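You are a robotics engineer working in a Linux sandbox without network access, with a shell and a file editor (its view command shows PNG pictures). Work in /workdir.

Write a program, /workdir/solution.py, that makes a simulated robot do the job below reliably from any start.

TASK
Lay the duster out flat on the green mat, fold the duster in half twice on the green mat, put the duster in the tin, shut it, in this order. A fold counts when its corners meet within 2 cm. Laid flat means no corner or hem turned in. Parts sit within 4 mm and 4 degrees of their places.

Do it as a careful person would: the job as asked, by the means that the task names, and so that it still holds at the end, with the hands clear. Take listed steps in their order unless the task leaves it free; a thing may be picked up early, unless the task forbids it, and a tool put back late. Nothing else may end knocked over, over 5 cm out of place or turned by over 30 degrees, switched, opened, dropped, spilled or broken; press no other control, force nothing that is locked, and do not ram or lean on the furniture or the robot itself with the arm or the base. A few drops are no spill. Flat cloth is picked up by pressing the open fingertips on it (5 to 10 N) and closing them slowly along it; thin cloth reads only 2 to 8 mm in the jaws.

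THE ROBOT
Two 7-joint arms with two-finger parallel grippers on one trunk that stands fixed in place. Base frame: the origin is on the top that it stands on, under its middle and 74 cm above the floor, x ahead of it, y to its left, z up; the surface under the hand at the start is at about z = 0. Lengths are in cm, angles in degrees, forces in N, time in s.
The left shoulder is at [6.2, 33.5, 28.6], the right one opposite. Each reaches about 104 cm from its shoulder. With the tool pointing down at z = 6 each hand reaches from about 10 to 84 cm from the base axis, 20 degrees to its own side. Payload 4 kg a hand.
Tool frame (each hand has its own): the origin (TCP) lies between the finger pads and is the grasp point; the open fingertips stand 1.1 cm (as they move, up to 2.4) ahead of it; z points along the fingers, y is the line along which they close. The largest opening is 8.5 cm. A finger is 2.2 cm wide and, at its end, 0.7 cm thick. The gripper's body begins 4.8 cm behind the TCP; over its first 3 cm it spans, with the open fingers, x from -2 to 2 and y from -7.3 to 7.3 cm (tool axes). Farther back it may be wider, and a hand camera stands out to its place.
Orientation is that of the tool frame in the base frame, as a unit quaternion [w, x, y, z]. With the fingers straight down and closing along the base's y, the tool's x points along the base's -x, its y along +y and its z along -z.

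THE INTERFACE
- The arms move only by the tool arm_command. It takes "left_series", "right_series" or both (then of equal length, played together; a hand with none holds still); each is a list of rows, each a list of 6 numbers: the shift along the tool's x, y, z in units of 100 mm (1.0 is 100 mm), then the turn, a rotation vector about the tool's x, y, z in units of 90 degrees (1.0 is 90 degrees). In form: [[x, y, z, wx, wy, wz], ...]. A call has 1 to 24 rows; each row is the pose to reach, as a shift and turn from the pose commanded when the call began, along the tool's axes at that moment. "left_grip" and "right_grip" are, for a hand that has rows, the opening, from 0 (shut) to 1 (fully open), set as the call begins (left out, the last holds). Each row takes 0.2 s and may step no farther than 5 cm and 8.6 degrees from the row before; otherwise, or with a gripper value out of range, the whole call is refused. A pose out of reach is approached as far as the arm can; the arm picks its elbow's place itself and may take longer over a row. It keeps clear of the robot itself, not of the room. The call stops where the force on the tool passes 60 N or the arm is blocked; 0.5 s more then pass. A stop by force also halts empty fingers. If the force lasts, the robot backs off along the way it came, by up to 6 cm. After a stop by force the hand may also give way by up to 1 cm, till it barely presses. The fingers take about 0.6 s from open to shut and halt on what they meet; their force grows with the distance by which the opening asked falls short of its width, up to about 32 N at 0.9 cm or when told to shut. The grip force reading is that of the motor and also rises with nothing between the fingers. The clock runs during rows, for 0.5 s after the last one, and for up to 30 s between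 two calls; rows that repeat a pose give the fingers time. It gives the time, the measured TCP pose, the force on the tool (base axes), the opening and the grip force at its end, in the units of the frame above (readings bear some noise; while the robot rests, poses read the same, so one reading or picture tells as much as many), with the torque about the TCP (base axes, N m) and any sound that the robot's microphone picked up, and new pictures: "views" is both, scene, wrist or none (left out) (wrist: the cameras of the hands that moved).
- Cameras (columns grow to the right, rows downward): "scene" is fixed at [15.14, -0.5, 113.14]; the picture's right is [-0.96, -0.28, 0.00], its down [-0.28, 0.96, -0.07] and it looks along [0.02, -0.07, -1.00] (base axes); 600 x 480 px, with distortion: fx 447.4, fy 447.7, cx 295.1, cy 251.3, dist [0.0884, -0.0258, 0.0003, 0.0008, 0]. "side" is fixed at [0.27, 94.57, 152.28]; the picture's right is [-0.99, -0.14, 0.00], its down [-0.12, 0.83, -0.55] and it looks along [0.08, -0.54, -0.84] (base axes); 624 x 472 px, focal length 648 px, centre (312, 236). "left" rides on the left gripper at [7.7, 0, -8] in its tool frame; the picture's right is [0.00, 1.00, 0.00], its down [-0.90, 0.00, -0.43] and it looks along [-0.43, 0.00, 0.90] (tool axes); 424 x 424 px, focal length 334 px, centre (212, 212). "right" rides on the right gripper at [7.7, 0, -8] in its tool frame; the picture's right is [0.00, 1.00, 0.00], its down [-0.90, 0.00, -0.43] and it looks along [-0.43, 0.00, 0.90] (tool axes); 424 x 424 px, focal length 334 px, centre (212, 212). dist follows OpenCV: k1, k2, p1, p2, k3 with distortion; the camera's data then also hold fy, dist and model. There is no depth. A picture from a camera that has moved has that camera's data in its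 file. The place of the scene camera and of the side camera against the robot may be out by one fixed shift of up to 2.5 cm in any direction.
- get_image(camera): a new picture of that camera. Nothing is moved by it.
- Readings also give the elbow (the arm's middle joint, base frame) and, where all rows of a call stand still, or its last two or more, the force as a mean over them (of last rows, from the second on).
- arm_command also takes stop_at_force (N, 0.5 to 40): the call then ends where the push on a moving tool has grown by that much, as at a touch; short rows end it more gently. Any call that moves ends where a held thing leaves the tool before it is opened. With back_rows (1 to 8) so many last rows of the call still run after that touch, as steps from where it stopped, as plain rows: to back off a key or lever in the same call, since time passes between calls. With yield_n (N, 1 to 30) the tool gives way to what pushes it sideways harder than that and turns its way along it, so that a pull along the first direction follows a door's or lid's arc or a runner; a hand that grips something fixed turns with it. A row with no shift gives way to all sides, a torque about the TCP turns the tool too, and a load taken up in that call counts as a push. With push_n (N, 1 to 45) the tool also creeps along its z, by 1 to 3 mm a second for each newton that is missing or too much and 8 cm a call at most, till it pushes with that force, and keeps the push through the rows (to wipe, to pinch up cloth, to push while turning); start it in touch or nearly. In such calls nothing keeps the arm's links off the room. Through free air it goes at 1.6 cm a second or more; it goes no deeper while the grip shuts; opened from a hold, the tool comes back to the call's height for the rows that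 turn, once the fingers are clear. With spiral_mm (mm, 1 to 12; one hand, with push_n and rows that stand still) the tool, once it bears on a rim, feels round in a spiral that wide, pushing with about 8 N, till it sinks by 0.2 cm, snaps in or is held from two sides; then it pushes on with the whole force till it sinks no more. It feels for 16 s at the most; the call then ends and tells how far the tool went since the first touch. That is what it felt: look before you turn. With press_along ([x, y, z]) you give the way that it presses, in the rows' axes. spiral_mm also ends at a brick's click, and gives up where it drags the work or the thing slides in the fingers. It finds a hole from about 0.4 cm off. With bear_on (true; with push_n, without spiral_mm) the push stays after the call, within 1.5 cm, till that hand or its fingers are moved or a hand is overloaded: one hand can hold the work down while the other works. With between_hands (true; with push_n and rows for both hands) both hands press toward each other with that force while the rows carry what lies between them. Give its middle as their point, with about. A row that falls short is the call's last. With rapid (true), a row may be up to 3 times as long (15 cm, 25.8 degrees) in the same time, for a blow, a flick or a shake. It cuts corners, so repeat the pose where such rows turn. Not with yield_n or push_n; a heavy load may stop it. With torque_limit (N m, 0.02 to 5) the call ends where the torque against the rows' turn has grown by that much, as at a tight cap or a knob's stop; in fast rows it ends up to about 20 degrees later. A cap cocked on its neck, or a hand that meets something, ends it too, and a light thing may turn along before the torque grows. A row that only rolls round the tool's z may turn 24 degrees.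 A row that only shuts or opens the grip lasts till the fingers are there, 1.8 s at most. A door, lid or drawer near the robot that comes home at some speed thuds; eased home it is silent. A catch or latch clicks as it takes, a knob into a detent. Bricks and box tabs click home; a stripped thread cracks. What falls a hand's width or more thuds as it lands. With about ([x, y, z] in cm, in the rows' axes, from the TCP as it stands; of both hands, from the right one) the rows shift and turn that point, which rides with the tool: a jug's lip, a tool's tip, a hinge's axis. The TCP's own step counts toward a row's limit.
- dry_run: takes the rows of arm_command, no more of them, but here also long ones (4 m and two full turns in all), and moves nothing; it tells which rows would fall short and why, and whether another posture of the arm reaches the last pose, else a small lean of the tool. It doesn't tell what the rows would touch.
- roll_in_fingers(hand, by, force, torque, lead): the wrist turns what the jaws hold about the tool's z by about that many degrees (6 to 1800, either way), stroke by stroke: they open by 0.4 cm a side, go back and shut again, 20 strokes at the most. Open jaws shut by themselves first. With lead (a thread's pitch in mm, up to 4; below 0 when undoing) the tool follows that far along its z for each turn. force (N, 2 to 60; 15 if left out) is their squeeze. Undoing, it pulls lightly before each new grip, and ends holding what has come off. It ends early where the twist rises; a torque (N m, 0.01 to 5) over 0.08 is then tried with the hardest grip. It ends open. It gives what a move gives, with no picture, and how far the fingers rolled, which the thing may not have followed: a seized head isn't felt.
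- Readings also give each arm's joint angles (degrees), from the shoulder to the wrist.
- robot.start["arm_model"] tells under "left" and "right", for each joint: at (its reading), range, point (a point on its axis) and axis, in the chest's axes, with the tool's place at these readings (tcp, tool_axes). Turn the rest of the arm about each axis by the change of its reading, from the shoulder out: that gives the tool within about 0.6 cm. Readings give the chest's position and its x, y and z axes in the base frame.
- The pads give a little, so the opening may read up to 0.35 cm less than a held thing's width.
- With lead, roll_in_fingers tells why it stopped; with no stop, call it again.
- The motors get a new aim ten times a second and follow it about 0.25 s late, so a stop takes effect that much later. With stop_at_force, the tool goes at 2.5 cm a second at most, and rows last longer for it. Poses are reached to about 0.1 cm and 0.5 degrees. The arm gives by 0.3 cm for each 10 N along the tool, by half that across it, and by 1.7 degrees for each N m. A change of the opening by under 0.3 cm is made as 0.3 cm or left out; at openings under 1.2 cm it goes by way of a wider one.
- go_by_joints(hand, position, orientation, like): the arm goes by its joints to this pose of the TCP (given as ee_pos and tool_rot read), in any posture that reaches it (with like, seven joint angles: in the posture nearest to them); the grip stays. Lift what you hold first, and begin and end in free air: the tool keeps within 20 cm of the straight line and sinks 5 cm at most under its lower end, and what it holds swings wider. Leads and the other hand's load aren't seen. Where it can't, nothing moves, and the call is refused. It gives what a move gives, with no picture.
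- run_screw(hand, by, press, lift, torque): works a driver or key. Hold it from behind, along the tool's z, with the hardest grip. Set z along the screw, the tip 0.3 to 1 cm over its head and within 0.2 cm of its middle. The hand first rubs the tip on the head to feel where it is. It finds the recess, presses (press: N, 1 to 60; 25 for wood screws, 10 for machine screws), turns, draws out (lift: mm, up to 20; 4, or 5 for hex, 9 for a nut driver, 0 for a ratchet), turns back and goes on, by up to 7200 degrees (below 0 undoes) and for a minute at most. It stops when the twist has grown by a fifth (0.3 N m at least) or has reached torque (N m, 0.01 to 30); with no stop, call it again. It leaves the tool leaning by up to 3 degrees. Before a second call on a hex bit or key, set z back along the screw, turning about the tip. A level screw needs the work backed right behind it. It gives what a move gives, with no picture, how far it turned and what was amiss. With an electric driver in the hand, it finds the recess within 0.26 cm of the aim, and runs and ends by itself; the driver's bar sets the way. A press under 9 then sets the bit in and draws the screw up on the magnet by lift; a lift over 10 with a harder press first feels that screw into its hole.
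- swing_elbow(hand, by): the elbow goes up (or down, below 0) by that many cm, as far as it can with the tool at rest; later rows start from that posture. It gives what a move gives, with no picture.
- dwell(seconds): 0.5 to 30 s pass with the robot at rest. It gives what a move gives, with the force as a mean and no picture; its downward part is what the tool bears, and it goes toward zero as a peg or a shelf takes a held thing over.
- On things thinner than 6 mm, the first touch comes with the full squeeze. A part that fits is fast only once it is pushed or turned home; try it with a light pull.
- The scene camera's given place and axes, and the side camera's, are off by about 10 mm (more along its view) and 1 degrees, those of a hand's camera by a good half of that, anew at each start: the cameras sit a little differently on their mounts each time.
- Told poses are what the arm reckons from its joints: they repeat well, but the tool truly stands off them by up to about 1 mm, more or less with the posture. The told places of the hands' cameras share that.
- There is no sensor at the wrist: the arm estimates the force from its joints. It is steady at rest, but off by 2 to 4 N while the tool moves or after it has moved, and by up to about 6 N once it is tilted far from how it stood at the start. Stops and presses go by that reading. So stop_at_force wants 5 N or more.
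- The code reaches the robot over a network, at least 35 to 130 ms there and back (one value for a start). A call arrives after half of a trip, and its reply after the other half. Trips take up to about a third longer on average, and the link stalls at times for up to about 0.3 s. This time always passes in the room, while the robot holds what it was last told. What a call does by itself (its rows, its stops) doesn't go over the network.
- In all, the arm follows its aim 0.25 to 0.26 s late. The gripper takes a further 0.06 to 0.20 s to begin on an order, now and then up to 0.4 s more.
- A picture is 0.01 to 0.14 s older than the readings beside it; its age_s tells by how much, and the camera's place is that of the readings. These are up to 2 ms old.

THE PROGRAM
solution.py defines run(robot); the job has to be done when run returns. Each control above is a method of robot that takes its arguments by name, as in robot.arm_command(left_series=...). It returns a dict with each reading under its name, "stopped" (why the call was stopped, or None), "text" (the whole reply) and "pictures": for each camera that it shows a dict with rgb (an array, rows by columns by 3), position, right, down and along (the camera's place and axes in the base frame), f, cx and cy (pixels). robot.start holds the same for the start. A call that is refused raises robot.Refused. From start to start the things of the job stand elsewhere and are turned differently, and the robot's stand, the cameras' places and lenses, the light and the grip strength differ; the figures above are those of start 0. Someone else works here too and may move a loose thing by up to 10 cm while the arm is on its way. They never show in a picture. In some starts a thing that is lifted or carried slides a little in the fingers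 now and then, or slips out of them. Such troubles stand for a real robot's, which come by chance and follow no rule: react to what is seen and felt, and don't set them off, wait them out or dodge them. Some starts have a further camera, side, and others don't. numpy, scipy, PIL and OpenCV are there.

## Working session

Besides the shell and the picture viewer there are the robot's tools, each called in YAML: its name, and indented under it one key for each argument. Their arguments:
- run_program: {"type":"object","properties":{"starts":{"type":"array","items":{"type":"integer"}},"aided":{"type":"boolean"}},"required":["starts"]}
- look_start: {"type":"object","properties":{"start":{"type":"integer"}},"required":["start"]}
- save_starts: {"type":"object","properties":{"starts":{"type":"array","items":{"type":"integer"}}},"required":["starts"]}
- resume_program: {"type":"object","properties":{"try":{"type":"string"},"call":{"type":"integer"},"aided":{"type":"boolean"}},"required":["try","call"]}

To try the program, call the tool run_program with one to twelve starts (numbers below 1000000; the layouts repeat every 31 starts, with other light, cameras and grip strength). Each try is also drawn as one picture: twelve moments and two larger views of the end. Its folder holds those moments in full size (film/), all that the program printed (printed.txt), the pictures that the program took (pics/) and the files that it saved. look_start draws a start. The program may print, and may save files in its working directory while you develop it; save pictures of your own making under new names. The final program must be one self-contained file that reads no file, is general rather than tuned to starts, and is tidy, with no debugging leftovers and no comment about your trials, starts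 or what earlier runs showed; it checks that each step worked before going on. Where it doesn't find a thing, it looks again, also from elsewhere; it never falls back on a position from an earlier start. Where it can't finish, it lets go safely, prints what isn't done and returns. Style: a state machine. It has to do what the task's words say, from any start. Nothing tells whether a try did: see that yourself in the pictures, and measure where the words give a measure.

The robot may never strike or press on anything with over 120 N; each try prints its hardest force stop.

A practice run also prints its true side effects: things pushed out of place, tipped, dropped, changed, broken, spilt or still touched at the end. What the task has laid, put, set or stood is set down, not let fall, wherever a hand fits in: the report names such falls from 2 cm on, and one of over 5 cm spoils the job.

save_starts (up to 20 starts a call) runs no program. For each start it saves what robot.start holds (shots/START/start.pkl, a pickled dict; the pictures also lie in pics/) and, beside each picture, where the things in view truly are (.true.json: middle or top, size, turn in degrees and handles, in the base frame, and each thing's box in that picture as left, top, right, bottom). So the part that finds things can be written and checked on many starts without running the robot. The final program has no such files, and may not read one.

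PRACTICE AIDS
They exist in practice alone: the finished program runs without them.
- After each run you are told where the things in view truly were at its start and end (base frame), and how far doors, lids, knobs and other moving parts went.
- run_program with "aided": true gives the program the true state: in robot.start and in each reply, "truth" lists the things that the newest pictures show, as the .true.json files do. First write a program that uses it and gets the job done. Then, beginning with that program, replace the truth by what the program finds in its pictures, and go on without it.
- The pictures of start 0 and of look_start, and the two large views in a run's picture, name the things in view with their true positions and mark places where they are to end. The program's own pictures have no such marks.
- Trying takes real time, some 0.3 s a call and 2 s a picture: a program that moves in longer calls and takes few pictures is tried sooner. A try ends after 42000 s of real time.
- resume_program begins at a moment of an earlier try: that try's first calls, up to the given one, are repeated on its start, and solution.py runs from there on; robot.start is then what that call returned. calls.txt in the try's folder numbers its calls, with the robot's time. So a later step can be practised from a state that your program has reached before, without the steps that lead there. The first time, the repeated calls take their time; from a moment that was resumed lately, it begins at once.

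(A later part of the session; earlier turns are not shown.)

View /workdir/m.png

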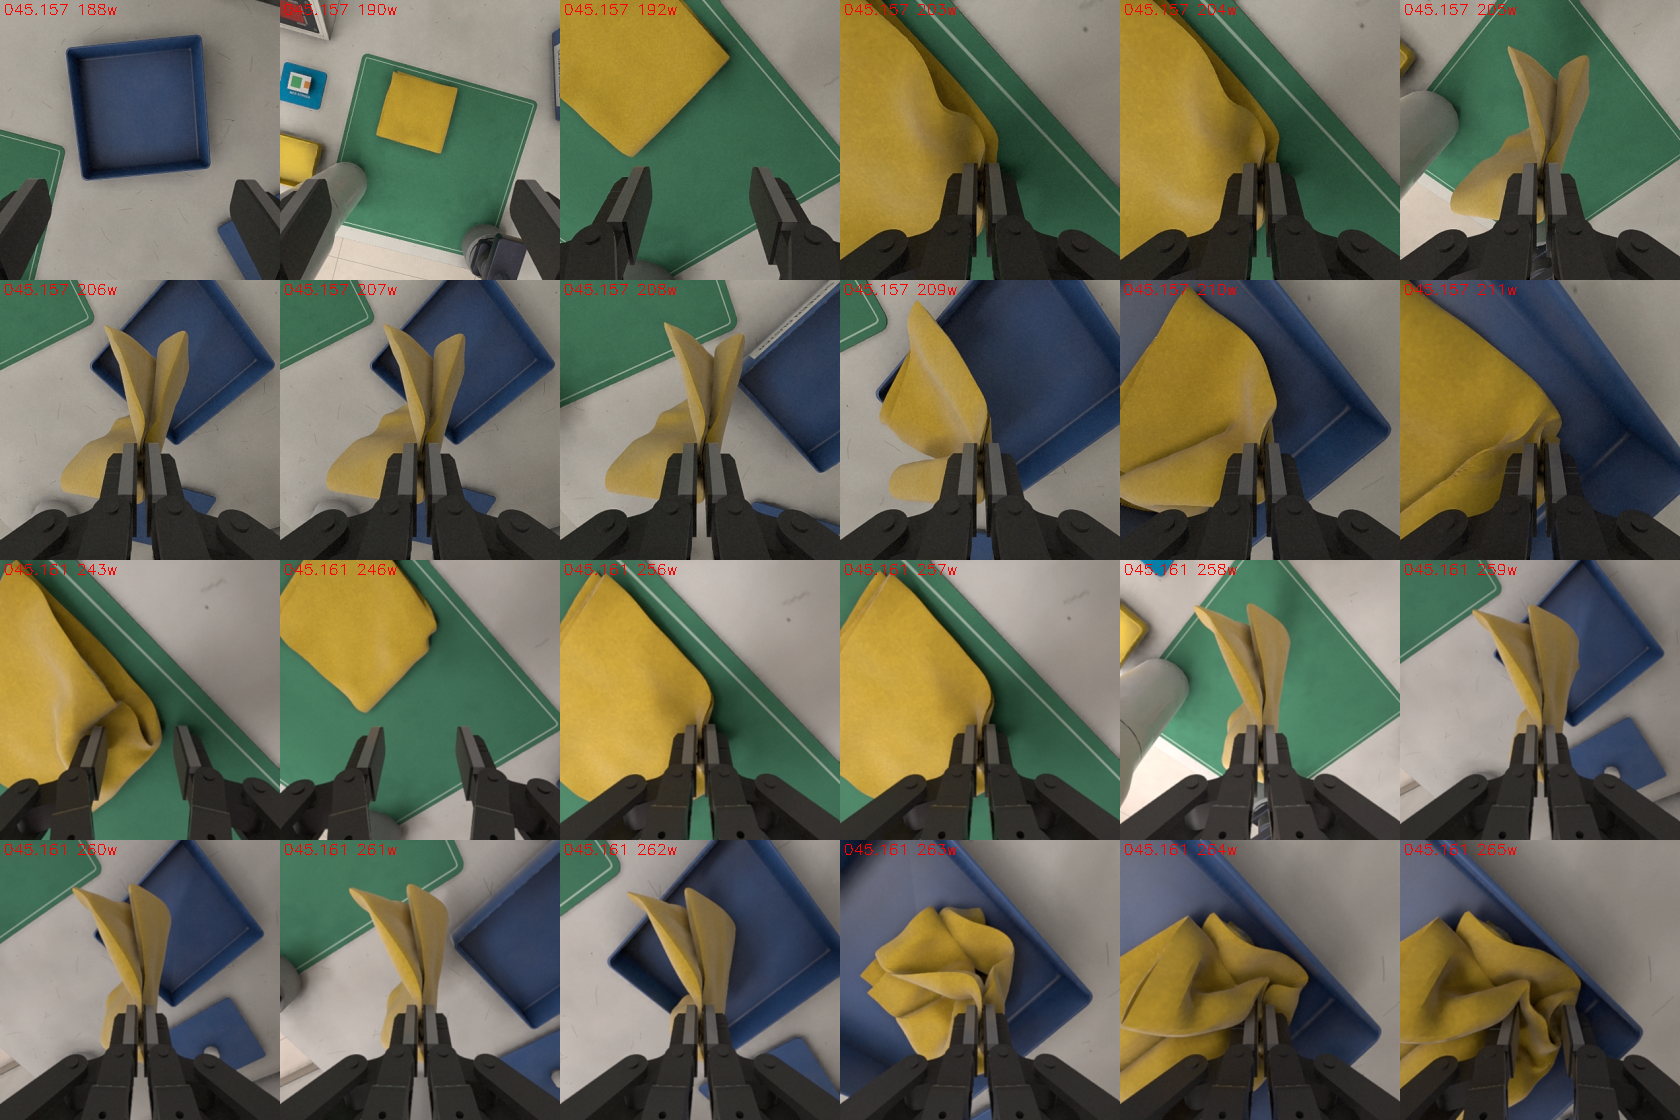

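```bash
cd /workdir; python3 t19.py 044; python3 t28.py 044; python3 t19.py 043; python3 t28.py 043; cat t28.py
```

```text
155 8.0/4.8 S0   f1 [ 0.3 -0.4][-1.5  0.5] | fol 2.2 [-1.4  0.0][-1.8  1.2][-1.5  0.6] z1.5 | tin 1.4 [-0.7 -0.7][-0.4  0.6][-0.8  0.4] at[-5.9  7.3]
157 9.0/4.8 S0   f1 [ 0.1  0.1][-0.3 -0.6] | fol 1.2 [-0.5 -0.7][-0.1  0.4][ 0.0 -0.5] z0.9 | tin 2.6 [ 0.6  0.3][ 0.9  1.0][-0.5 -1.1] at[-8.4  5.5]
158 8.0/4.8 S1   f1 [-0.1 -0.3][ 0.1 -0.3] | fol 1.3 [ 0.5 -0.9][ 0.6  0.3][-0.1 -0.3] z1.0 | tin 1.5 [ 0.3 -1.1][ 0.9  0.3][-0.3 -0.1] at[-7.1  7.5]
160 9.0/4.8 S1   f1 [ 0.0  0.0][-0.1 -0.2] | fol 0.4 [-0.1  0.0][-0.1  0.0][ 0.0 -0.3] z0.3 | tin 0.5 [ 0.2  0.1][ 0.2  0.1][-0.1  0.1] at[-6.9  7.5]
161 8.0/4.8 S0   f1 [ 0.2 -0.3][-1.4  1.1] | fol 2.3 [-0.9  1.3][-0.9  2.1][-1.3  1.1] z0.8 | tin 3.3 [ 0.2  1.4][ 0.1  1.7][-2.2 -0.6] at[-6.2  4.9]
162 9.0/4.8 S0   f1 [ 0.2 -0.1][ 0.0  0.0] | fol 2.1 [ 0.0 -0.9][ 1.9  0.1][-0.1 -0.4] z0.3 | tin 2.1 [-0.4 -2.0][ 0.9 -0.5][-0.2 -0.0] at[-7.0  5.9]
163 8.0/4.8 S1   f1 [ 0.1 -0.1][ 0.1 -0.3] | fol 1.4 [ 0.5 -0.4][ 0.3  0.1][ 0.1 -0.5] z1.2 | tin 1.3 [ 0.2 -0.9][ 0.1 -0.5][ 0.0 -0.4] at[-6.9  6.9] | tin 1.3 [ 0.2 -0.9][ 0.1 -0.5][ 0.0 -0.4] at[-6.9  6.9]
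165 9.0/4.8 S1   f1 [ 0.0  0.2][ 0.0 -0.1] | fol 1.1 [ 0.1 -0.4][ 0.4  0.4][ 0.2 -0.3] z1.0 | tin 1.3 [ 0.5 -0.8][ 1.0  0.4][ 0.2  0.2] at[-8.3  6.8] | tin 1.3 [ 0.4 -0.9][ 1.0  0.3][ 0.1  0.1] at[-8.3  6.8]
167 8.0/4.8 S0   f1 [ 0.4 -0.4][-0.1 -0.5] | fol 3.3 [ 0.8 -1.0][ 2.4  0.6][-0.3 -1.2] z0.9 | tin 2.6 [ 1.4 -1.7][ 2.6 -0.1][ 0.3 -1.3] at[-7.2  6.6]
169 9.0/4.8 S0   f1 [ 0.2  0.1][-0.2 -0.2] | fol 1.4 [-0.3 -0.1][ 0.1  0.7][ 0.0 -0.4] z1.1 | tin 2.9 [ 0.4  0.4][ 0.9  1.3][-0.9 -0.8] at[-7.2  5.0]
173 8.0/4.8 S1   f1 [ 0.2 -0.2][ 0.1 -0.2] | fol 1.7 [ 0.4 -0.3][ 0.4  0.6][ 0.0 -0.3] z1.6 | tin 2.5 [-0.8 -1.2][-0.7 -1.1][-1.4 -2.1] at[-7.3  5.9]
181 9.0/4.8 S1   f1 [-0.2 -0.5][ 0.2 -0.6] | fol 4.0 [ 1.3 -1.0][ 3.5  0.5][-0.1 -1.1] z0.9 | tin 3.4 [-0.1 -2.2][ 1.5 -0.8][-1.5 -2.5] at[-6.1  7.3]
044_start155 208 top 2.7 5.70 10.00 90.82 5.81(-4,10,z2.5) 4.29(-7,11,z2.7) 2.81(-5,9,z2.9) 1.48(-4,9,z3.0) 0.99(-3,3,z3.0) 0.99(-3,3,z3.0)
044_start157 198 top 2.6 5.70 10.00 87.72 5.81(-2,7,z2.3) 4.4(-8,9,z2.5) 2.77(-5,11,z2.6) 1.41(-2,8,z2.7) 0.55(-1,2,z2.8) 0.55(-1,2,z2.8)
044_start158 202 top 2.5 5.70 15.00 87.42 5.84(-3,15,z2.4) 4.49(-13,15,z2.6) 2.88(-11,19,z2.8) 1.52(-7,15,z2.8) 1.15(-6,5,z2.9) 1.15(-6,5,z2.9)
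044_start160 203 top 1.6 5.70 15.00 89.60 5.88(-2,12,z2.4) 4.59(-10,14,z2.6) 2.99(-9,14,z2.7) 1.6(-6,14,z2.8) 1.05(-2,2,z2.9) 1.05(-2,2,z2.9)
044_start161 282 top 2.1 5.70 10.00 88.29 5.83(-2,9,z2.4) 4.28(-9,10,z2.6) 2.74(-5,10,z2.8) 1.22(-4,9,z2.8) 0.43(-3,2,z2.9) 0.43(-3,2,z2.9)
044_start162 193 top 3.0 5.70 10.00 89.95 5.76(-1,11,z2.4) 4.35(-6,10,z2.6) 2.68(-2,9,z2.7) 1.37(-5,10,z2.8) 0.76(-3,5,z2.9) 0.76(-3,5,z2.9)
044_start163 204 top 1.9 5.70 15.00 89.13 5.85(-3,12,z2.4) 4.41(-10,14,z2.6) 2.64(-7,15,z2.7) 1.17(-6,14,z2.8) 0.36(-2,2,z2.9) 0.36(-2,2,z2.9)
044_start165 206 top 2.4 5.70 15.00 88.87 5.89(-4,17,z2.4) 4.53(-15,18,z2.5) 2.88(-6,12,z2.7) 1.52(-9,18,z2.8) 1.13(-4,6,z2.8) 1.13(-4,6,z2.8)
044_start167 238 top 2.8 5.70 10.00 88.49 5.8(-3,11,z2.4) 4.2(-7,10,z2.6) 2.72(-6,11,z2.7) 1.4(-2,9,z2.8) 0.8(-1,3,z2.9) 0.8(-1,3,z2.9)
044_start169 194 top 2.2 5.70 10.00 89.30 5.84(-2,10,z2.4) 4.48(-8,12,z2.6) 2.95(1,12,z2.7) 1.2(-2,11,z2.8) 0.48(-3,4,z2.9) 0.48(-3,4,z2.9)
044_start173 194 top 2.4 5.70 15.00 88.91 5.84(-3,13,z2.4) 4.48(-6,13,z2.6) 2.96(-6,14,z2.7) 1.64(-6,15,z2.8) 0.48(1,3,z2.9) 0.48(1,3,z2.9)
044_start181 211 top 2.2 5.70 15.00 87.19 5.92(-4,15,z2.4) 4.59(-11,15,z2.5) 2.99(-12,16,z2.7) 1.56(-6,14,z2.8) 0.65(-2,4,z2.9) 0.65(-2,4,z2.9)
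125              
126 10.0/28      f1 [ 0.0  0.0][ 1.8  1.6]
128 9.0/0        f1 [ 0.1  0.0][-0.2 -0.1]
129 9.0/28       f1 [ 0.2 -0.3][ 0.0 -0.3]
135 10.0/28      f1 [ 0.0 -0.4][ 0.1 -0.6]
139 9.0/0        f1 [ 0.0  0.1][ 0.2  0.2]
140 9.0/28       f1 [ 0.1 -0.2][ 0.1 -0.1]
141 10.0/28      f1 [ 0.4 -0.3][ 0.0 -0.3]
143 9.0/0        f1 [ 2.9  0.1][ 2.2 -0.4]
144 9.0/28       f1 [ 0.2 -0.2][ 0.0 -0.2]
145 10.0/28      f1 [ 0.2  0.0][ 0.0 -0.1]
146              
# packet pinches: width sequence, y of hand
import sys,glob,re,ast
for r in sys.argv[1:]:
  for d in sorted(glob.glob(f'runs/{r}_start*'),key=lambda s:int(s.split('start')[-1])):
    st=None; seq=[]; top=None
    for l in open(d+'/log.txt'):
        if l.startswith('STATE'): st=l.split()[1]
        if st not in sys.argv[0:0]+['stow']: continue
        m=re.match(r'(\d+) \w+ t=',l)
        if m: n=m[1]; push='push_n' in l; cmd=l
        if l.startswith('    T') and not seq: top=l.split(' top ')[1].split()[0]
        if l.startswith('    r [') and push:
            p=ast.literal_eval(l[6:l.index(']')+1]); F=ast.literal_eval(l[l.index(' F ')+3:].split(']')[0]+']'); seq.append(f"{l.split(' w ')[1].split()[0]}({F[1]:.0f},{F[2]:.0f},z{p[2]:.1f})")
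        if l.startswith('== pinch'): print(d[5:],n,'top',top,l.split(']')[-2].strip(),' '.join(seq[:1]+seq[2::2]+seq[-1:])); seq=[]
```

```bash
cd /workdir; cat dev/arms.py
```

```text
# ---------------------------------------------------------------- arms

MIRROR = {"left": np.ones(7), "right": np.array([-1, 1, -1, 1, -1, 1, -1])}
JOINT_LIMITS = np.array([175, 126, 175, 145, 175, 117, 175])
ELBOW_ROOM = 14.0
SWING_HEIGHT = 16.0


class Trouble(Exception):
    """A step did not go as planned."""


class Arms:
    """Moves both hands through poses given in the base frame."""

    def __init__(self, robot):
        self.robot, self.reading = robot, robot.start
        self.boxes, self.shut = [], dict.fromkeys(HANDS, False)

    def tcp(self, hand):
        w, x, y, z = self.reading[hand + "_tool_rot"]
        return np.array(self.reading[hand + "_ee_pos"], float), Rot.from_quat([x, y, z, w]).as_matrix()

    def width(self, hand):
        return self.reading[hand + "_grip_width"]

    def holds(self, hand):
        """Whether the fingers are shut on something."""
        return self.shut[hand] and self.width(hand) > 0.015

    def force(self, hand):
        return np.array(self.reading[hand + "_wrist_force"], float)

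    def angles(self, hand):
        return self.reading[hand + "_joint angles"] * MIRROR[hand]

    def where(self, hand):
        """The hand's pose, with its yaw counted the way the last joint has turned."""
        place, rot = self.tcp(hand)
        p = pose(place + TCP_TO_TIP * rot[:, 2], place[2] + TCP_TO_TIP * rot[2, 2], 0,
                 np.degrees(np.arccos(np.clip(-rot[2, 2], -1, 1))), heading(-rot[:, 2]))
        p[3] = heading((lean_matrix(p[None])[0].T @ rot)[:, 0])
        p[3] += 360 * np.round((posture(hand, p)[0][0, 6] - self.angles(hand)[6]) / 360)
        return p

    def balls(self, hand):
        return arm_balls(hand, self.where(hand), self.reading[hand + "_elbow"])

    def trace(self, routes, step=3.5, turn=7.5):
        """Evenly spaced poses from where the hands are through their waypoints."""
        ways = {h: [self.where(h)] + list(np.atleast_2d(r)) for h, r in routes.items()}
        legs = max(map(len, ways.values()))
        ways = np.array([w + w[-1:] * (legs - len(w)) for w in ways.values()])
        rows = []
        for a, b in zip(ways.swapaxes(0, 1)[:-1], ways.swapaxes(0, 1)[1:]):
            lean = np.linalg.norm(np.vstack([a, b])[:, 4:], axis=1).max()
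            spin = np.linalg.norm((b - a)[:, 3:], axis=1).max() * (1 + lean / 220)
            shift = np.linalg.norm((b - a)[:, :3], axis=1).max() + TCP_TO_TIP * np.radians(spin) / 2
            n = int(np.ceil(max(shift / step, spin / turn, 1)))
            rows += [a + (b - a) * k / n for k in range(1, n + 1)]
        return dict(zip(routes, np.array(rows).swapaxes(0, 1)))

    def series(self, hand, poses):
        place, rot = self.tcp(hand)
        places, rots = frames(poses)
        turns = Rot.from_matrix(rot.T @ rots).as_rotvec(degrees=True)
        return np.c_[(places - place) @ rot / 10, turns / 90].tolist()

    def play(self, rows, grip=None, views="none", **options):
        """Runs rows of poses, in as many calls as they need; False if a call was stopped."""
        count = len(next(iter(rows.values())))
        self.shut.update({h: opening == 0 for h, opening in (grip or {}).items()})
        for part in np.array_split(np.arange(count), -(-count // 24)):
            call = {h + "_series": self.series(h, r[part]) for h, r in rows.items()}
            call.update({h + "_grip": opening / FULL_OPENING for h, opening in (grip or {}).items()})
            self.reading = self.robot.arm_command(views=views if part[-1] == count - 1 else "none", **call, **options)
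            stopped = self.reading["stopped"] or ""
            self.shut.update({h: False for h in rows if "thing left the tool" in stopped and h + " hand" in stopped})
            if stopped or "out of reach" in self.reading["text"]:
                return False
        return True

    def move(self, routes, step=3.5, turn=7.5, **options):
        return self.play(self.trace(routes, step, turn), **options)

    def hold(self, hands, rows, **options):
        return self.play({h: np.tile(self.where(h), (rows, 1)) for h in hands}, **options)

    def margin(self, rows):
        """Smallest gap (cm) along rows of poses; near joint limits count as small gaps."""
        balls = {h: arm_balls(h, rows[h]) if h in rows else self.balls(h) for h in HANDS}
        gaps = [ball_gap(balls["left"], balls["right"])]
        for hand, poses in rows.items():
            gaps += [clearance(hand, poses, self.boxes), 1 + joint_margin(hand, poses) / 3]
        return np.min(gaps, axis=0)

    def steer(self, routes, fixed_end=True, step=2.5):
        """Poses along the routes, with the hands leaned and turned where they lack room."""
        plain = {h: np.vstack([self.where(h), r]) for h, r in self.trace(routes, step, 7.5).items()}
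        rows = dict(plain)
        for mind_other in (False, True):
            for hand in rows:
                other = arm_balls(OTHER[hand], rows[OTHER[hand]]) if OTHER[hand] in rows else self.balls(OTHER[hand])
                if OTHER[hand] in rows and not mind_other:
                    other = None
                if room_for(hand, rows[hand], self.boxes, other)[2:].min(initial=np.inf) < SAFE_GAP - 0.7:
                    rows[hand] = swerve(hand, plain[hand], self.boxes, other, fixed_end)
        return {h: r[1:] for h, r in rows.items()}

    def set_posture(self, hand, p):
        """Takes the arm to pose p with its elbow straight up."""
        place, rot = frames(p)
        angles = posture(hand, p)[0][0] * MIRROR[hand]
        x, y, z, w = Rot.from_matrix(rot[0]).as_quat()
        self.reading = self.robot.go_by_joints(hand=hand, position=place[0].tolist(),
                                               orientation=[float(w), float(x), float(y), float(z)],
                                               like=angles.tolist())

    def touch(self, hand, p, force=5):
        """Lowers a hand toward pose p till it meets something; False if it meets nothing."""
        return not self.move({hand: p}, step=0.5, stop_at_force=force)

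    def press(self, hand, poses, push, **options):
        """Runs rows of poses with the hand pushing straight down."""
        return self.play({hand: np.array(poses)}, push_n=float(np.clip(push, 2, 40)),
                         press_along=(-self.tcp(hand)[1][2]).tolist(), **options)

    def bear_on(self, hand, p, opening, push):
        """Sets the fingertips on what lies at pose p; gives the force reading that stands for no push."""
        self.move({hand: [p + 4 * UP, p + UP]}, step=2.5, grip={hand: opening})
        zero = np.clip(self.force(hand)[2], -1, 4)
        self.touch(hand, p - 1.6 * UP)
        self.press(hand, [self.where(hand)] * 2, zero + push)
        return zero

    def pinch(self, hand, p, opening, push, inward=None):
        """Presses the open fingertips down at pose p and closes them along what they stand on.

        If inward is given, the finger on that side pins the layers and the other pushes their edges up to it.
        """
        def close(width, force, shift):
            self.press(hand, [self.where(hand) + pose(shift, 0, 0)] * 3, zero + force, grip={hand: width})

        zero, across, stages = self.bear_on(hand, p, opening, push), np.zeros(2), 1
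        if inward is not None:
            across, stages = unit(inward), round((opening - 1.4) / 0.7)
        for width in np.linspace(opening, 1.4, stages + 1)[1:]:
            close(width, push, across * (opening - 1.4) / stages / 2)
        close(0.5, 4, 0.3 * across)
        close(0, 3, 0.15 * unit(p[3]))
        self.hold([hand], 1)
        self.move({hand: self.where(hand) + 0.6 * UP})
        return self.holds(hand)

    def glide(self, routes, fixed_end=True, step=3.5, **options):
        """Moves along routes with the hands leaned as they need; a way without room is refused."""
        rows = self.trace(self.steer(routes, fixed_end, step), 4.4, 7.9)
        if self.margin(rows)[2:].min(initial=np.inf) < -1.0:
            raise Trouble("there is no room for the arms")
        return self.play(rows, **options)

    def strain(self, hand, poses):
        """Whether the elbow would come near a wall along poses, and whether it would stray from being straight up."""
        angles, elbows = foresee(hand, self.angles(hand), poses)
        _, lift, roll, *_ = angles[-1]
        return (min(box.gap(elbows).min() for box in self.boxes) < ELBOW_ROOM,
                abs(roll) > np.clip(25 + 1.5 * lift, 25, 70) or (abs(angles) > JOINT_LIMITS - 2).any())

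    def swing(self, hand, goal, **options):
        """Takes an empty hand to a pose by the arm's joints, which sets the elbow straight again."""
        def room(stops):
            centres, radii = swept_balls(hand, np.vstack([self.angles(hand), posture(hand, stops)[0]]))
            gaps = [(box.gap(centres) - radii).min() for box in self.boxes]
            return min(2.0, *gaps, *room_for(hand, stops, self.boxes, self.balls(OTHER[hand]))[:-1])

        start = self.where(hand)
        if start[2] < SWING_HEIGHT - 1:
            self.glide({hand: start + UP * (SWING_HEIGHT - start[2])}, fixed_end=False)
        end = goal + UP * max(SWING_HEIGHT - goal[2], 0)
        middle = (self.where(hand) + end) / 2
        stops = max([[end]] + [[middle + pose((x, 0), z, 0), end] for z in (4, 14) for x in (0, 8, -8)], key=room)
        if room(stops) < 0:
            return False
        try:
            for stop in stops:
                self.set_posture(hand, stop)
        except self.robot.Refused:
            return False
        return self.glide({hand: goal}, **options)

    def way(self, hand, goal, height=11.0):
        """Rows from a hand to a pose, over what stands on the table and round the robot."""
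        start = self.where(hand)
        near = dist(start[:2], goal[:2]) < 7
        rise, drop = (p + UP * max(0 if near else height - p[2], 0) for p in (start, goal))
        middle, best = (rise + drop) / 2, None
        for x, y, z in ((0, 0, 0), (10, 0, 6), (20, 0, 8), (10, -12, 6), (10, 12, 6), (0, 0, 16)):
            route = [rise, middle + [x, y, z, 0, 0, 0], drop, goal]
            route = [b for a, b in zip([start] + route, route) if dist(a, b) > 0.01] or [goal]
            rows = self.trace(self.steer({hand: route}, step=4.0), 4.4, 7.9)
            gaps = self.margin(rows)
            merit = gaps[1:].min(initial=SAFE_GAP) - min(gaps[0], gaps[-1], SAFE_GAP)
            if best is None or merit > best[0]:
                best = merit, rows if gaps[1:].min(initial=SAFE_GAP) > -1.0 else None
            if merit > -1.2:
                break
        return best[1]

    def travel(self, hand, goal, **options):
        """Takes an empty hand to a pose."""
        rows = self.way(hand, goal)
        if rows and not any(self.strain(hand, rows[hand])) and self.play(rows, **options):
            return
        if not self.swing(hand, goal, **options):
            rows = self.way(hand, goal)
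            if not rows or self.strain(hand, rows[hand])[0] or not self.play(rows, **options):
                raise Trouble(f"the {hand} hand does not get through")
```

```bash
cd /workdir; for s in 158 160 163 169; do grep -n "STATE stow\|STATE check_tin" runs/044_start$s/log.txt | head -2 | cut -d' ' -f2-5 | tr '\n' ' '; ls runs/044_start$s/r*.pkl | sed 's/.*r0*\([0-9]*\).pkl/\1/' | awk '$1>180' | tr '\n' ' '; echo; done
```

```text
stow after call 185 check_tin after call 209 185 187 189 201 202 203 204 205 206 207 208 211 214 224 226 
stow after call 186 check_tin after call 210 186 188 190 202 203 204 205 206 207 208 209 212 215 225 227 
stow after call 187 check_tin after call 211 187 189 191 203 204 205 206 207 208 209 210 213 215 223 225 227 229 239 241 
stow after call 177 check_tin after call 201 181 193 194 195 196 197 198 199 200 203 206 216 218 
```

```bash
cd /workdir; python3 c.py 7 250 044_start158 189w 202w 203w 205w 207w 208w 211w 044_start160 190w 203w 204w 206w 208w 209w 212w 044_start163 191w 204w 205w 207w 209w 210w 213w 044_start169 181w 194w 195w 197w 199w 200w 203w
```

```text
(no output)
```

View /workdir/m.png

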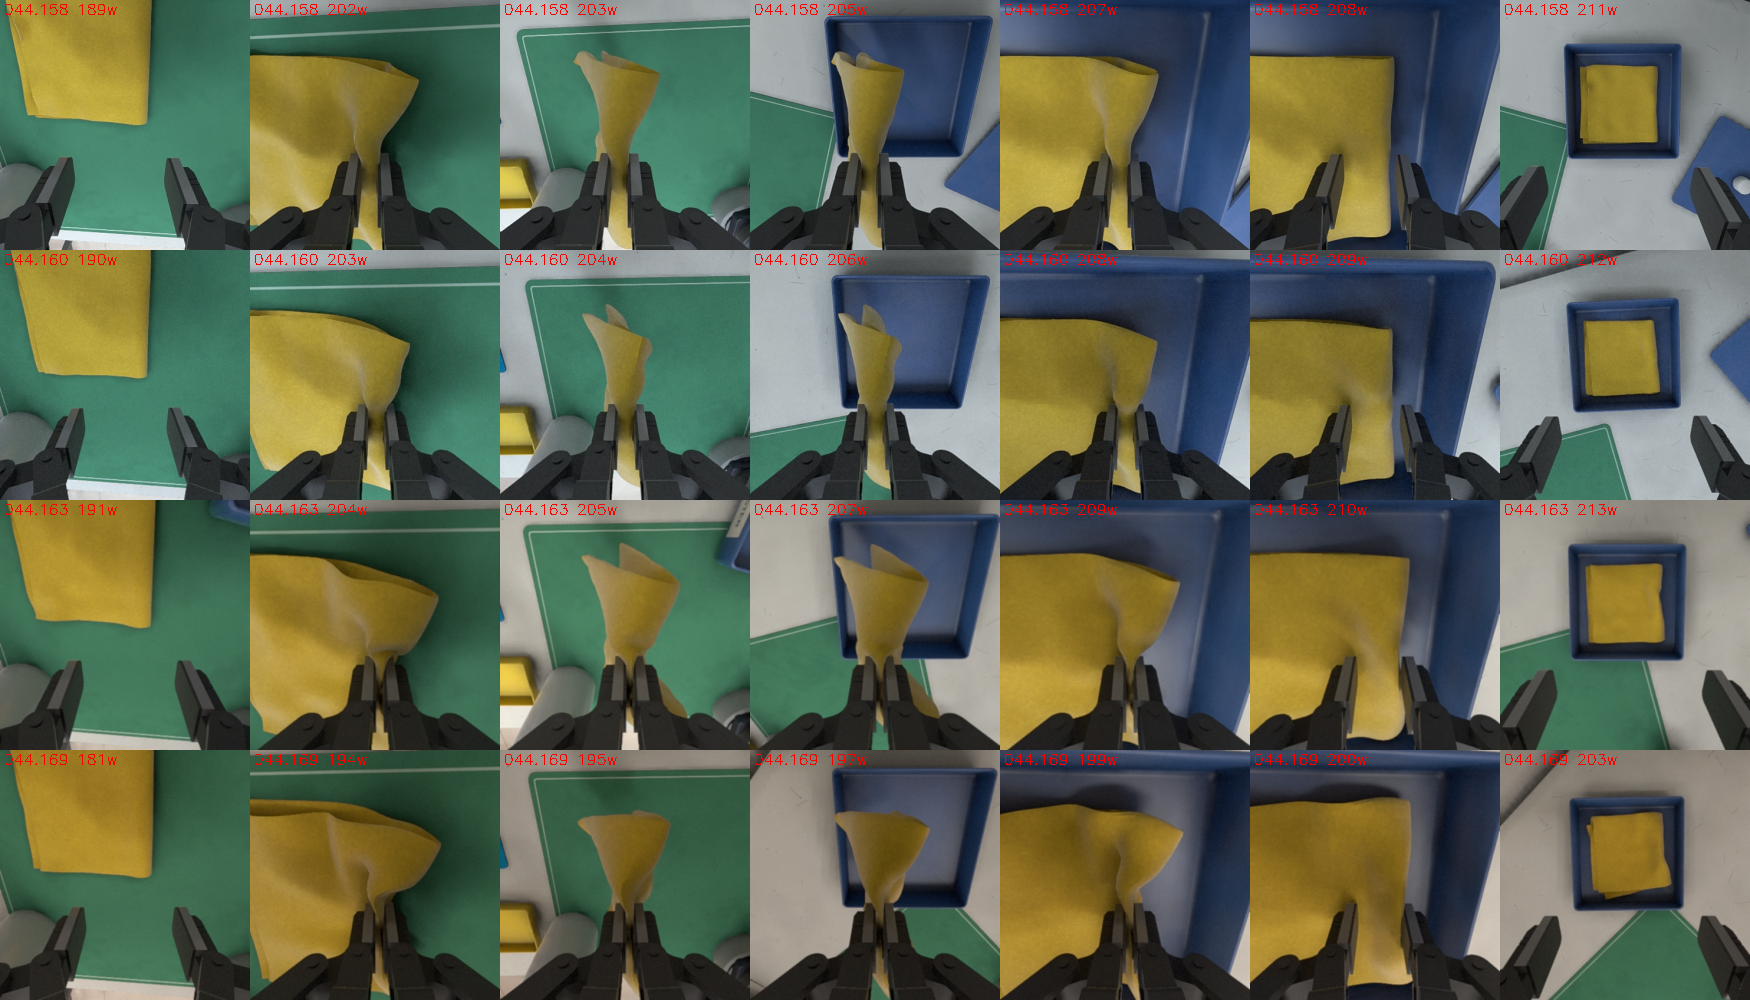

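```bash
cd /workdir; grep "STATE\|^>>\|^== flaws\|^== misfit\|PRINT" runs/045_start162/log.txt | cut -c1-230 | sed -n 5,70p
```

```text
STATE spread after call 32 t 76.2
== flaws [[Tip([13.7, -2.4] 243 q0.00) Tip([2.2, -14.3] 333 q0.00) Tip([3.4, -23.0] 423 q0.00) Tip([19.0, -19.5] 513 q0.00)]] -> [21.48 4.22]
>> drag [. 0]
>> take [. left [13.2, -5.1, 0.5, -92.5, -0.3, -8.0] Tip([14.0, -2.2] -105 q0.94) [3.00 3.60 7.50 0 0.00 0.00 24]]
>> trail [. left -104.51 False]
STATE spread after call 52 t 121.2
== flaws [[Tip([31.5, 31.8] 245 q0.00) Tip([17.9, 20.4] 335 q0.00) Tip([15.8, 3.7] 425 q0.95) Tip([42.3, 11.4] 515 q0.92)]] -> [13.04 3.31]
>> lay [. Pair(c0.1 along16 {left:Tip([42.3, 11.4] 156 q0.91) right:Tip([15.8, 3.7] 55 q0.94)} {left:[37.3, 10.8, 0.3, 20.5, -1.9, -0.7] right:[20.4, 5.8, 0.3, 190.1, 2.0, 0.3]})]
>> take [Pair(c0.1 along16 {left:Tip([42.3, 11.4] 156 q0.91) right:Tip([15.8, 3.7] 55 q0.94)} {left:[37.3, 10.8, 0.3, 20.5, -1.9, -0.7] right:[20.4, 5.8, 0.3, 190.1, 2.0, 0.3]})]
>> take [. right [20.4, 5.8, 0.3, 190.1, 2.0, 0.3] Tip([15.8, 3.7] 55 q0.94) [1.70 4.00 7.00 -45.00 3.70 0.00 10]]
>> take [. left [37.3, 10.8, 0.3, 20.5, -1.9, -0.7] Tip([42.3, 11.4] 156 q0.91) [1.70 4.00 7.00 45.00 3.70 0.00 10]]
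>> stretch [Pair(c0.1 along14 {left:Tip([42.3, 11.4] 156 q0.91) right:Tip([15.8, 3.7] 55 q0.94)} {left:[37.3, 10.8, 0.3, 20.5, -1.9, -0.7] right:[20.4, 5.8, 0.3, 190.1, 2.0, 0.3]}) 19.60]
>> release [Pair(c0.1 along14 {left:Tip([42.3, 11.4] 156 q0.91) right:Tip([15.8, 3.7] 55 q0.94)} {left:[37.3, 10.8, 0.3, 20.5, -1.9, -0.7] right:[20.4, 5.8, 0.3, 190.1, 2.0, 0.3]}) 5.00]
STATE spread after call 87 t 199.6
== flaws [[Tip([32.5, 30.9] 240 q0.87) Tip([6.3, 21.9] 330 q0.06) Tip([13.4, -2.5] 420 q0.47) Tip([39.0, 4.1] 510 q0.93)]] -> [1.87 1.54]
>> rub_out [. Tip([6.3, 21.9] 330 q0.06)]
>> tug [. Tip([6.3, 21.9] 330 q0.06) [2.4, -1.4]]
>> tug [. Tip([7.5, 21.2] 330 q0.00) [-2.9, 1.7]]
STATE spread after call 105 t 242.3
== flaws [[Tip([31.3, 31.2] 239 q0.85) Tip([4.5, 22.8] 329 q0.11) Tip([11.7, -2.0] 419 q0.55) Tip([37.6, 4.7] 509 q0.86)]] -> [1.37 1.48]
>> rub_out [. Tip([4.5, 22.8] 329 q0.11)]
>> tug [. Tip([4.5, 22.8] 329 q0.11) [2.4, -1.4]]
>> tug [. Tip([5.7, 22.1] 329 q0.00) [-2.9, 1.7]]
STATE spread after call 121 t 268.1
== flaws [[Tip([29.7, 31.9] 240 q0.90) Tip([3.0, 23.4] 330 q0.10) Tip([10.5, -1.7] 420 q0.69) Tip([36.3, 5.3] 510 q0.90)]] -> [1.22 1.42]
>> place [. R([19.72, 14.9] 14.6 [27.8, 27.8] t0.0) [Tip([29.7, 31.9] 240 q0.90) Tip([3.0, 23.4] 330 q0.10) Tip([10.5, -1.7] 420 q0.69) Tip([36.3, 5.3] 510 q0.90)]]
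>> tug [. Tip([3.0, 23.4] 330 q0.10) [-5.2, 1.1] 4.69]
STATE spread after call 130 t 284.5
== flaws [[Tip([-1.2, 24.8] 330 q0.05) Tip([5.5, -0.3] 420 q0.00) Tip([32.1, 7.0] 510 q0.83) Tip([24.9, 33.6] 600 q0.94)]] -> [1.35 1.51]
>> smooth [. R([15.27, 16.72] 105.1 [27.8, 27.8] t0.0) [Tip([-1.2, 24.8] 330 q0.05) Tip([5.5, -0.3] 420 q0.00) Tip([32.1, 7.0] 510 q0.83) Tip([24.9, 33.6] 600 q0.94)] 0]
>> tug [. Tip([-1.2, 24.8] 330 q0.05) [-1.1, 0.7]]
STATE spread after call 145 t 321.7
== flaws [[Tip([24.4, 33.8] 240 q0.96) Tip([-1.7, 25.3] 330 q0.04) Tip([4.8, 0.1] 420 q0.00) Tip([31.4, 7.3] 510 q0.86)]] -> [1.41 1.55]
>> smooth [. R([14.64, 17.13] 14.9 [27.8, 27.8] t0.0) [Tip([24.4, 33.8] 240 q0.96) Tip([-1.7, 25.3] 330 q0.04) Tip([4.8, 0.1] 420 q0.00) Tip([31.4, 7.3] 510 q0.86)] 1]
>> tug [. Tip([31.4, 7.3] 510 q0.86) [1.2, -0.7]]
STATE spread after call 159 t 348.6
== flaws [[Tip([24.7, 33.7] 240 q0.99) Tip([-1.5, 25.2] 330 q0.13) Tip([5.2, -0.1] 420 q0.00) Tip([32.0, 6.9] 510 q0.98)]] -> [0.92 1.24]
STATE fold_once after call 166 t 365.0
>> take [Pair(c0.5 along17 {right:Tip([2.0, 12.6] 16 q0.00) left:Tip([28.4, 20.4] 196 q0.00)} {left:[26.5, 19.8, 0.5, -163.7, 9.6, 2.8] right:[3.9, 13.1, 0.3, 16.3, 1.9, 0.6]})]
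>> take [. right [3.9, 13.1, 0.3, 16.3, 1.9, 0.6] Tip([2.0, 12.6] 16 q0.00) [2.00 3.60 7.50 0 0.00 0.00 24]]
>> take [. left [26.5, 19.8, 0.5, -163.7, 9.6, 2.8] Tip([28.4, 20.4] 196 q0.00) [2.00 3.60 7.50 0 0.00 0.00 24]]
>> release [Pair(c0.5 along90 {right:Tip([2.0, 12.6] 16 q0.00) left:Tip([28.4, 20.4] 196 q0.00)} {left:[26.5, 19.8, 0.5, -163.7, 9.6, 2.8] right:[3.9, 13.1, 0.3, 16.3, 1.9, 0.6]})]
>> V aside 9.0 layers 4.8
STATE fold_twice after call 193 t 417.0
== misfit [R([23.9, 15.19] 87.8 [27.8, 14.1] t0.0)] -> [0.74 1.20]
>> scoop [. R([23.9, 15.19] 87.8 [27.8, 14.1] t0.0) 9.00]
>> V aside 9.0 layers 4.8
STATE check_folds after call 239 t 514.4
>> P begin
STATE put_back after call 241 t 517.4
>> move_tin [. . R([48.3, -1.73] 22.9 [18.6, 18.6] t5.0)]
STATE put_back after call 250 t 537.5
>> V aside 9.0 layers 4.8
STATE stow after call 252 t 540.4
>> P begin
>> P held 5.0 0.36
>> P begin
PRINT ENOUGH
```

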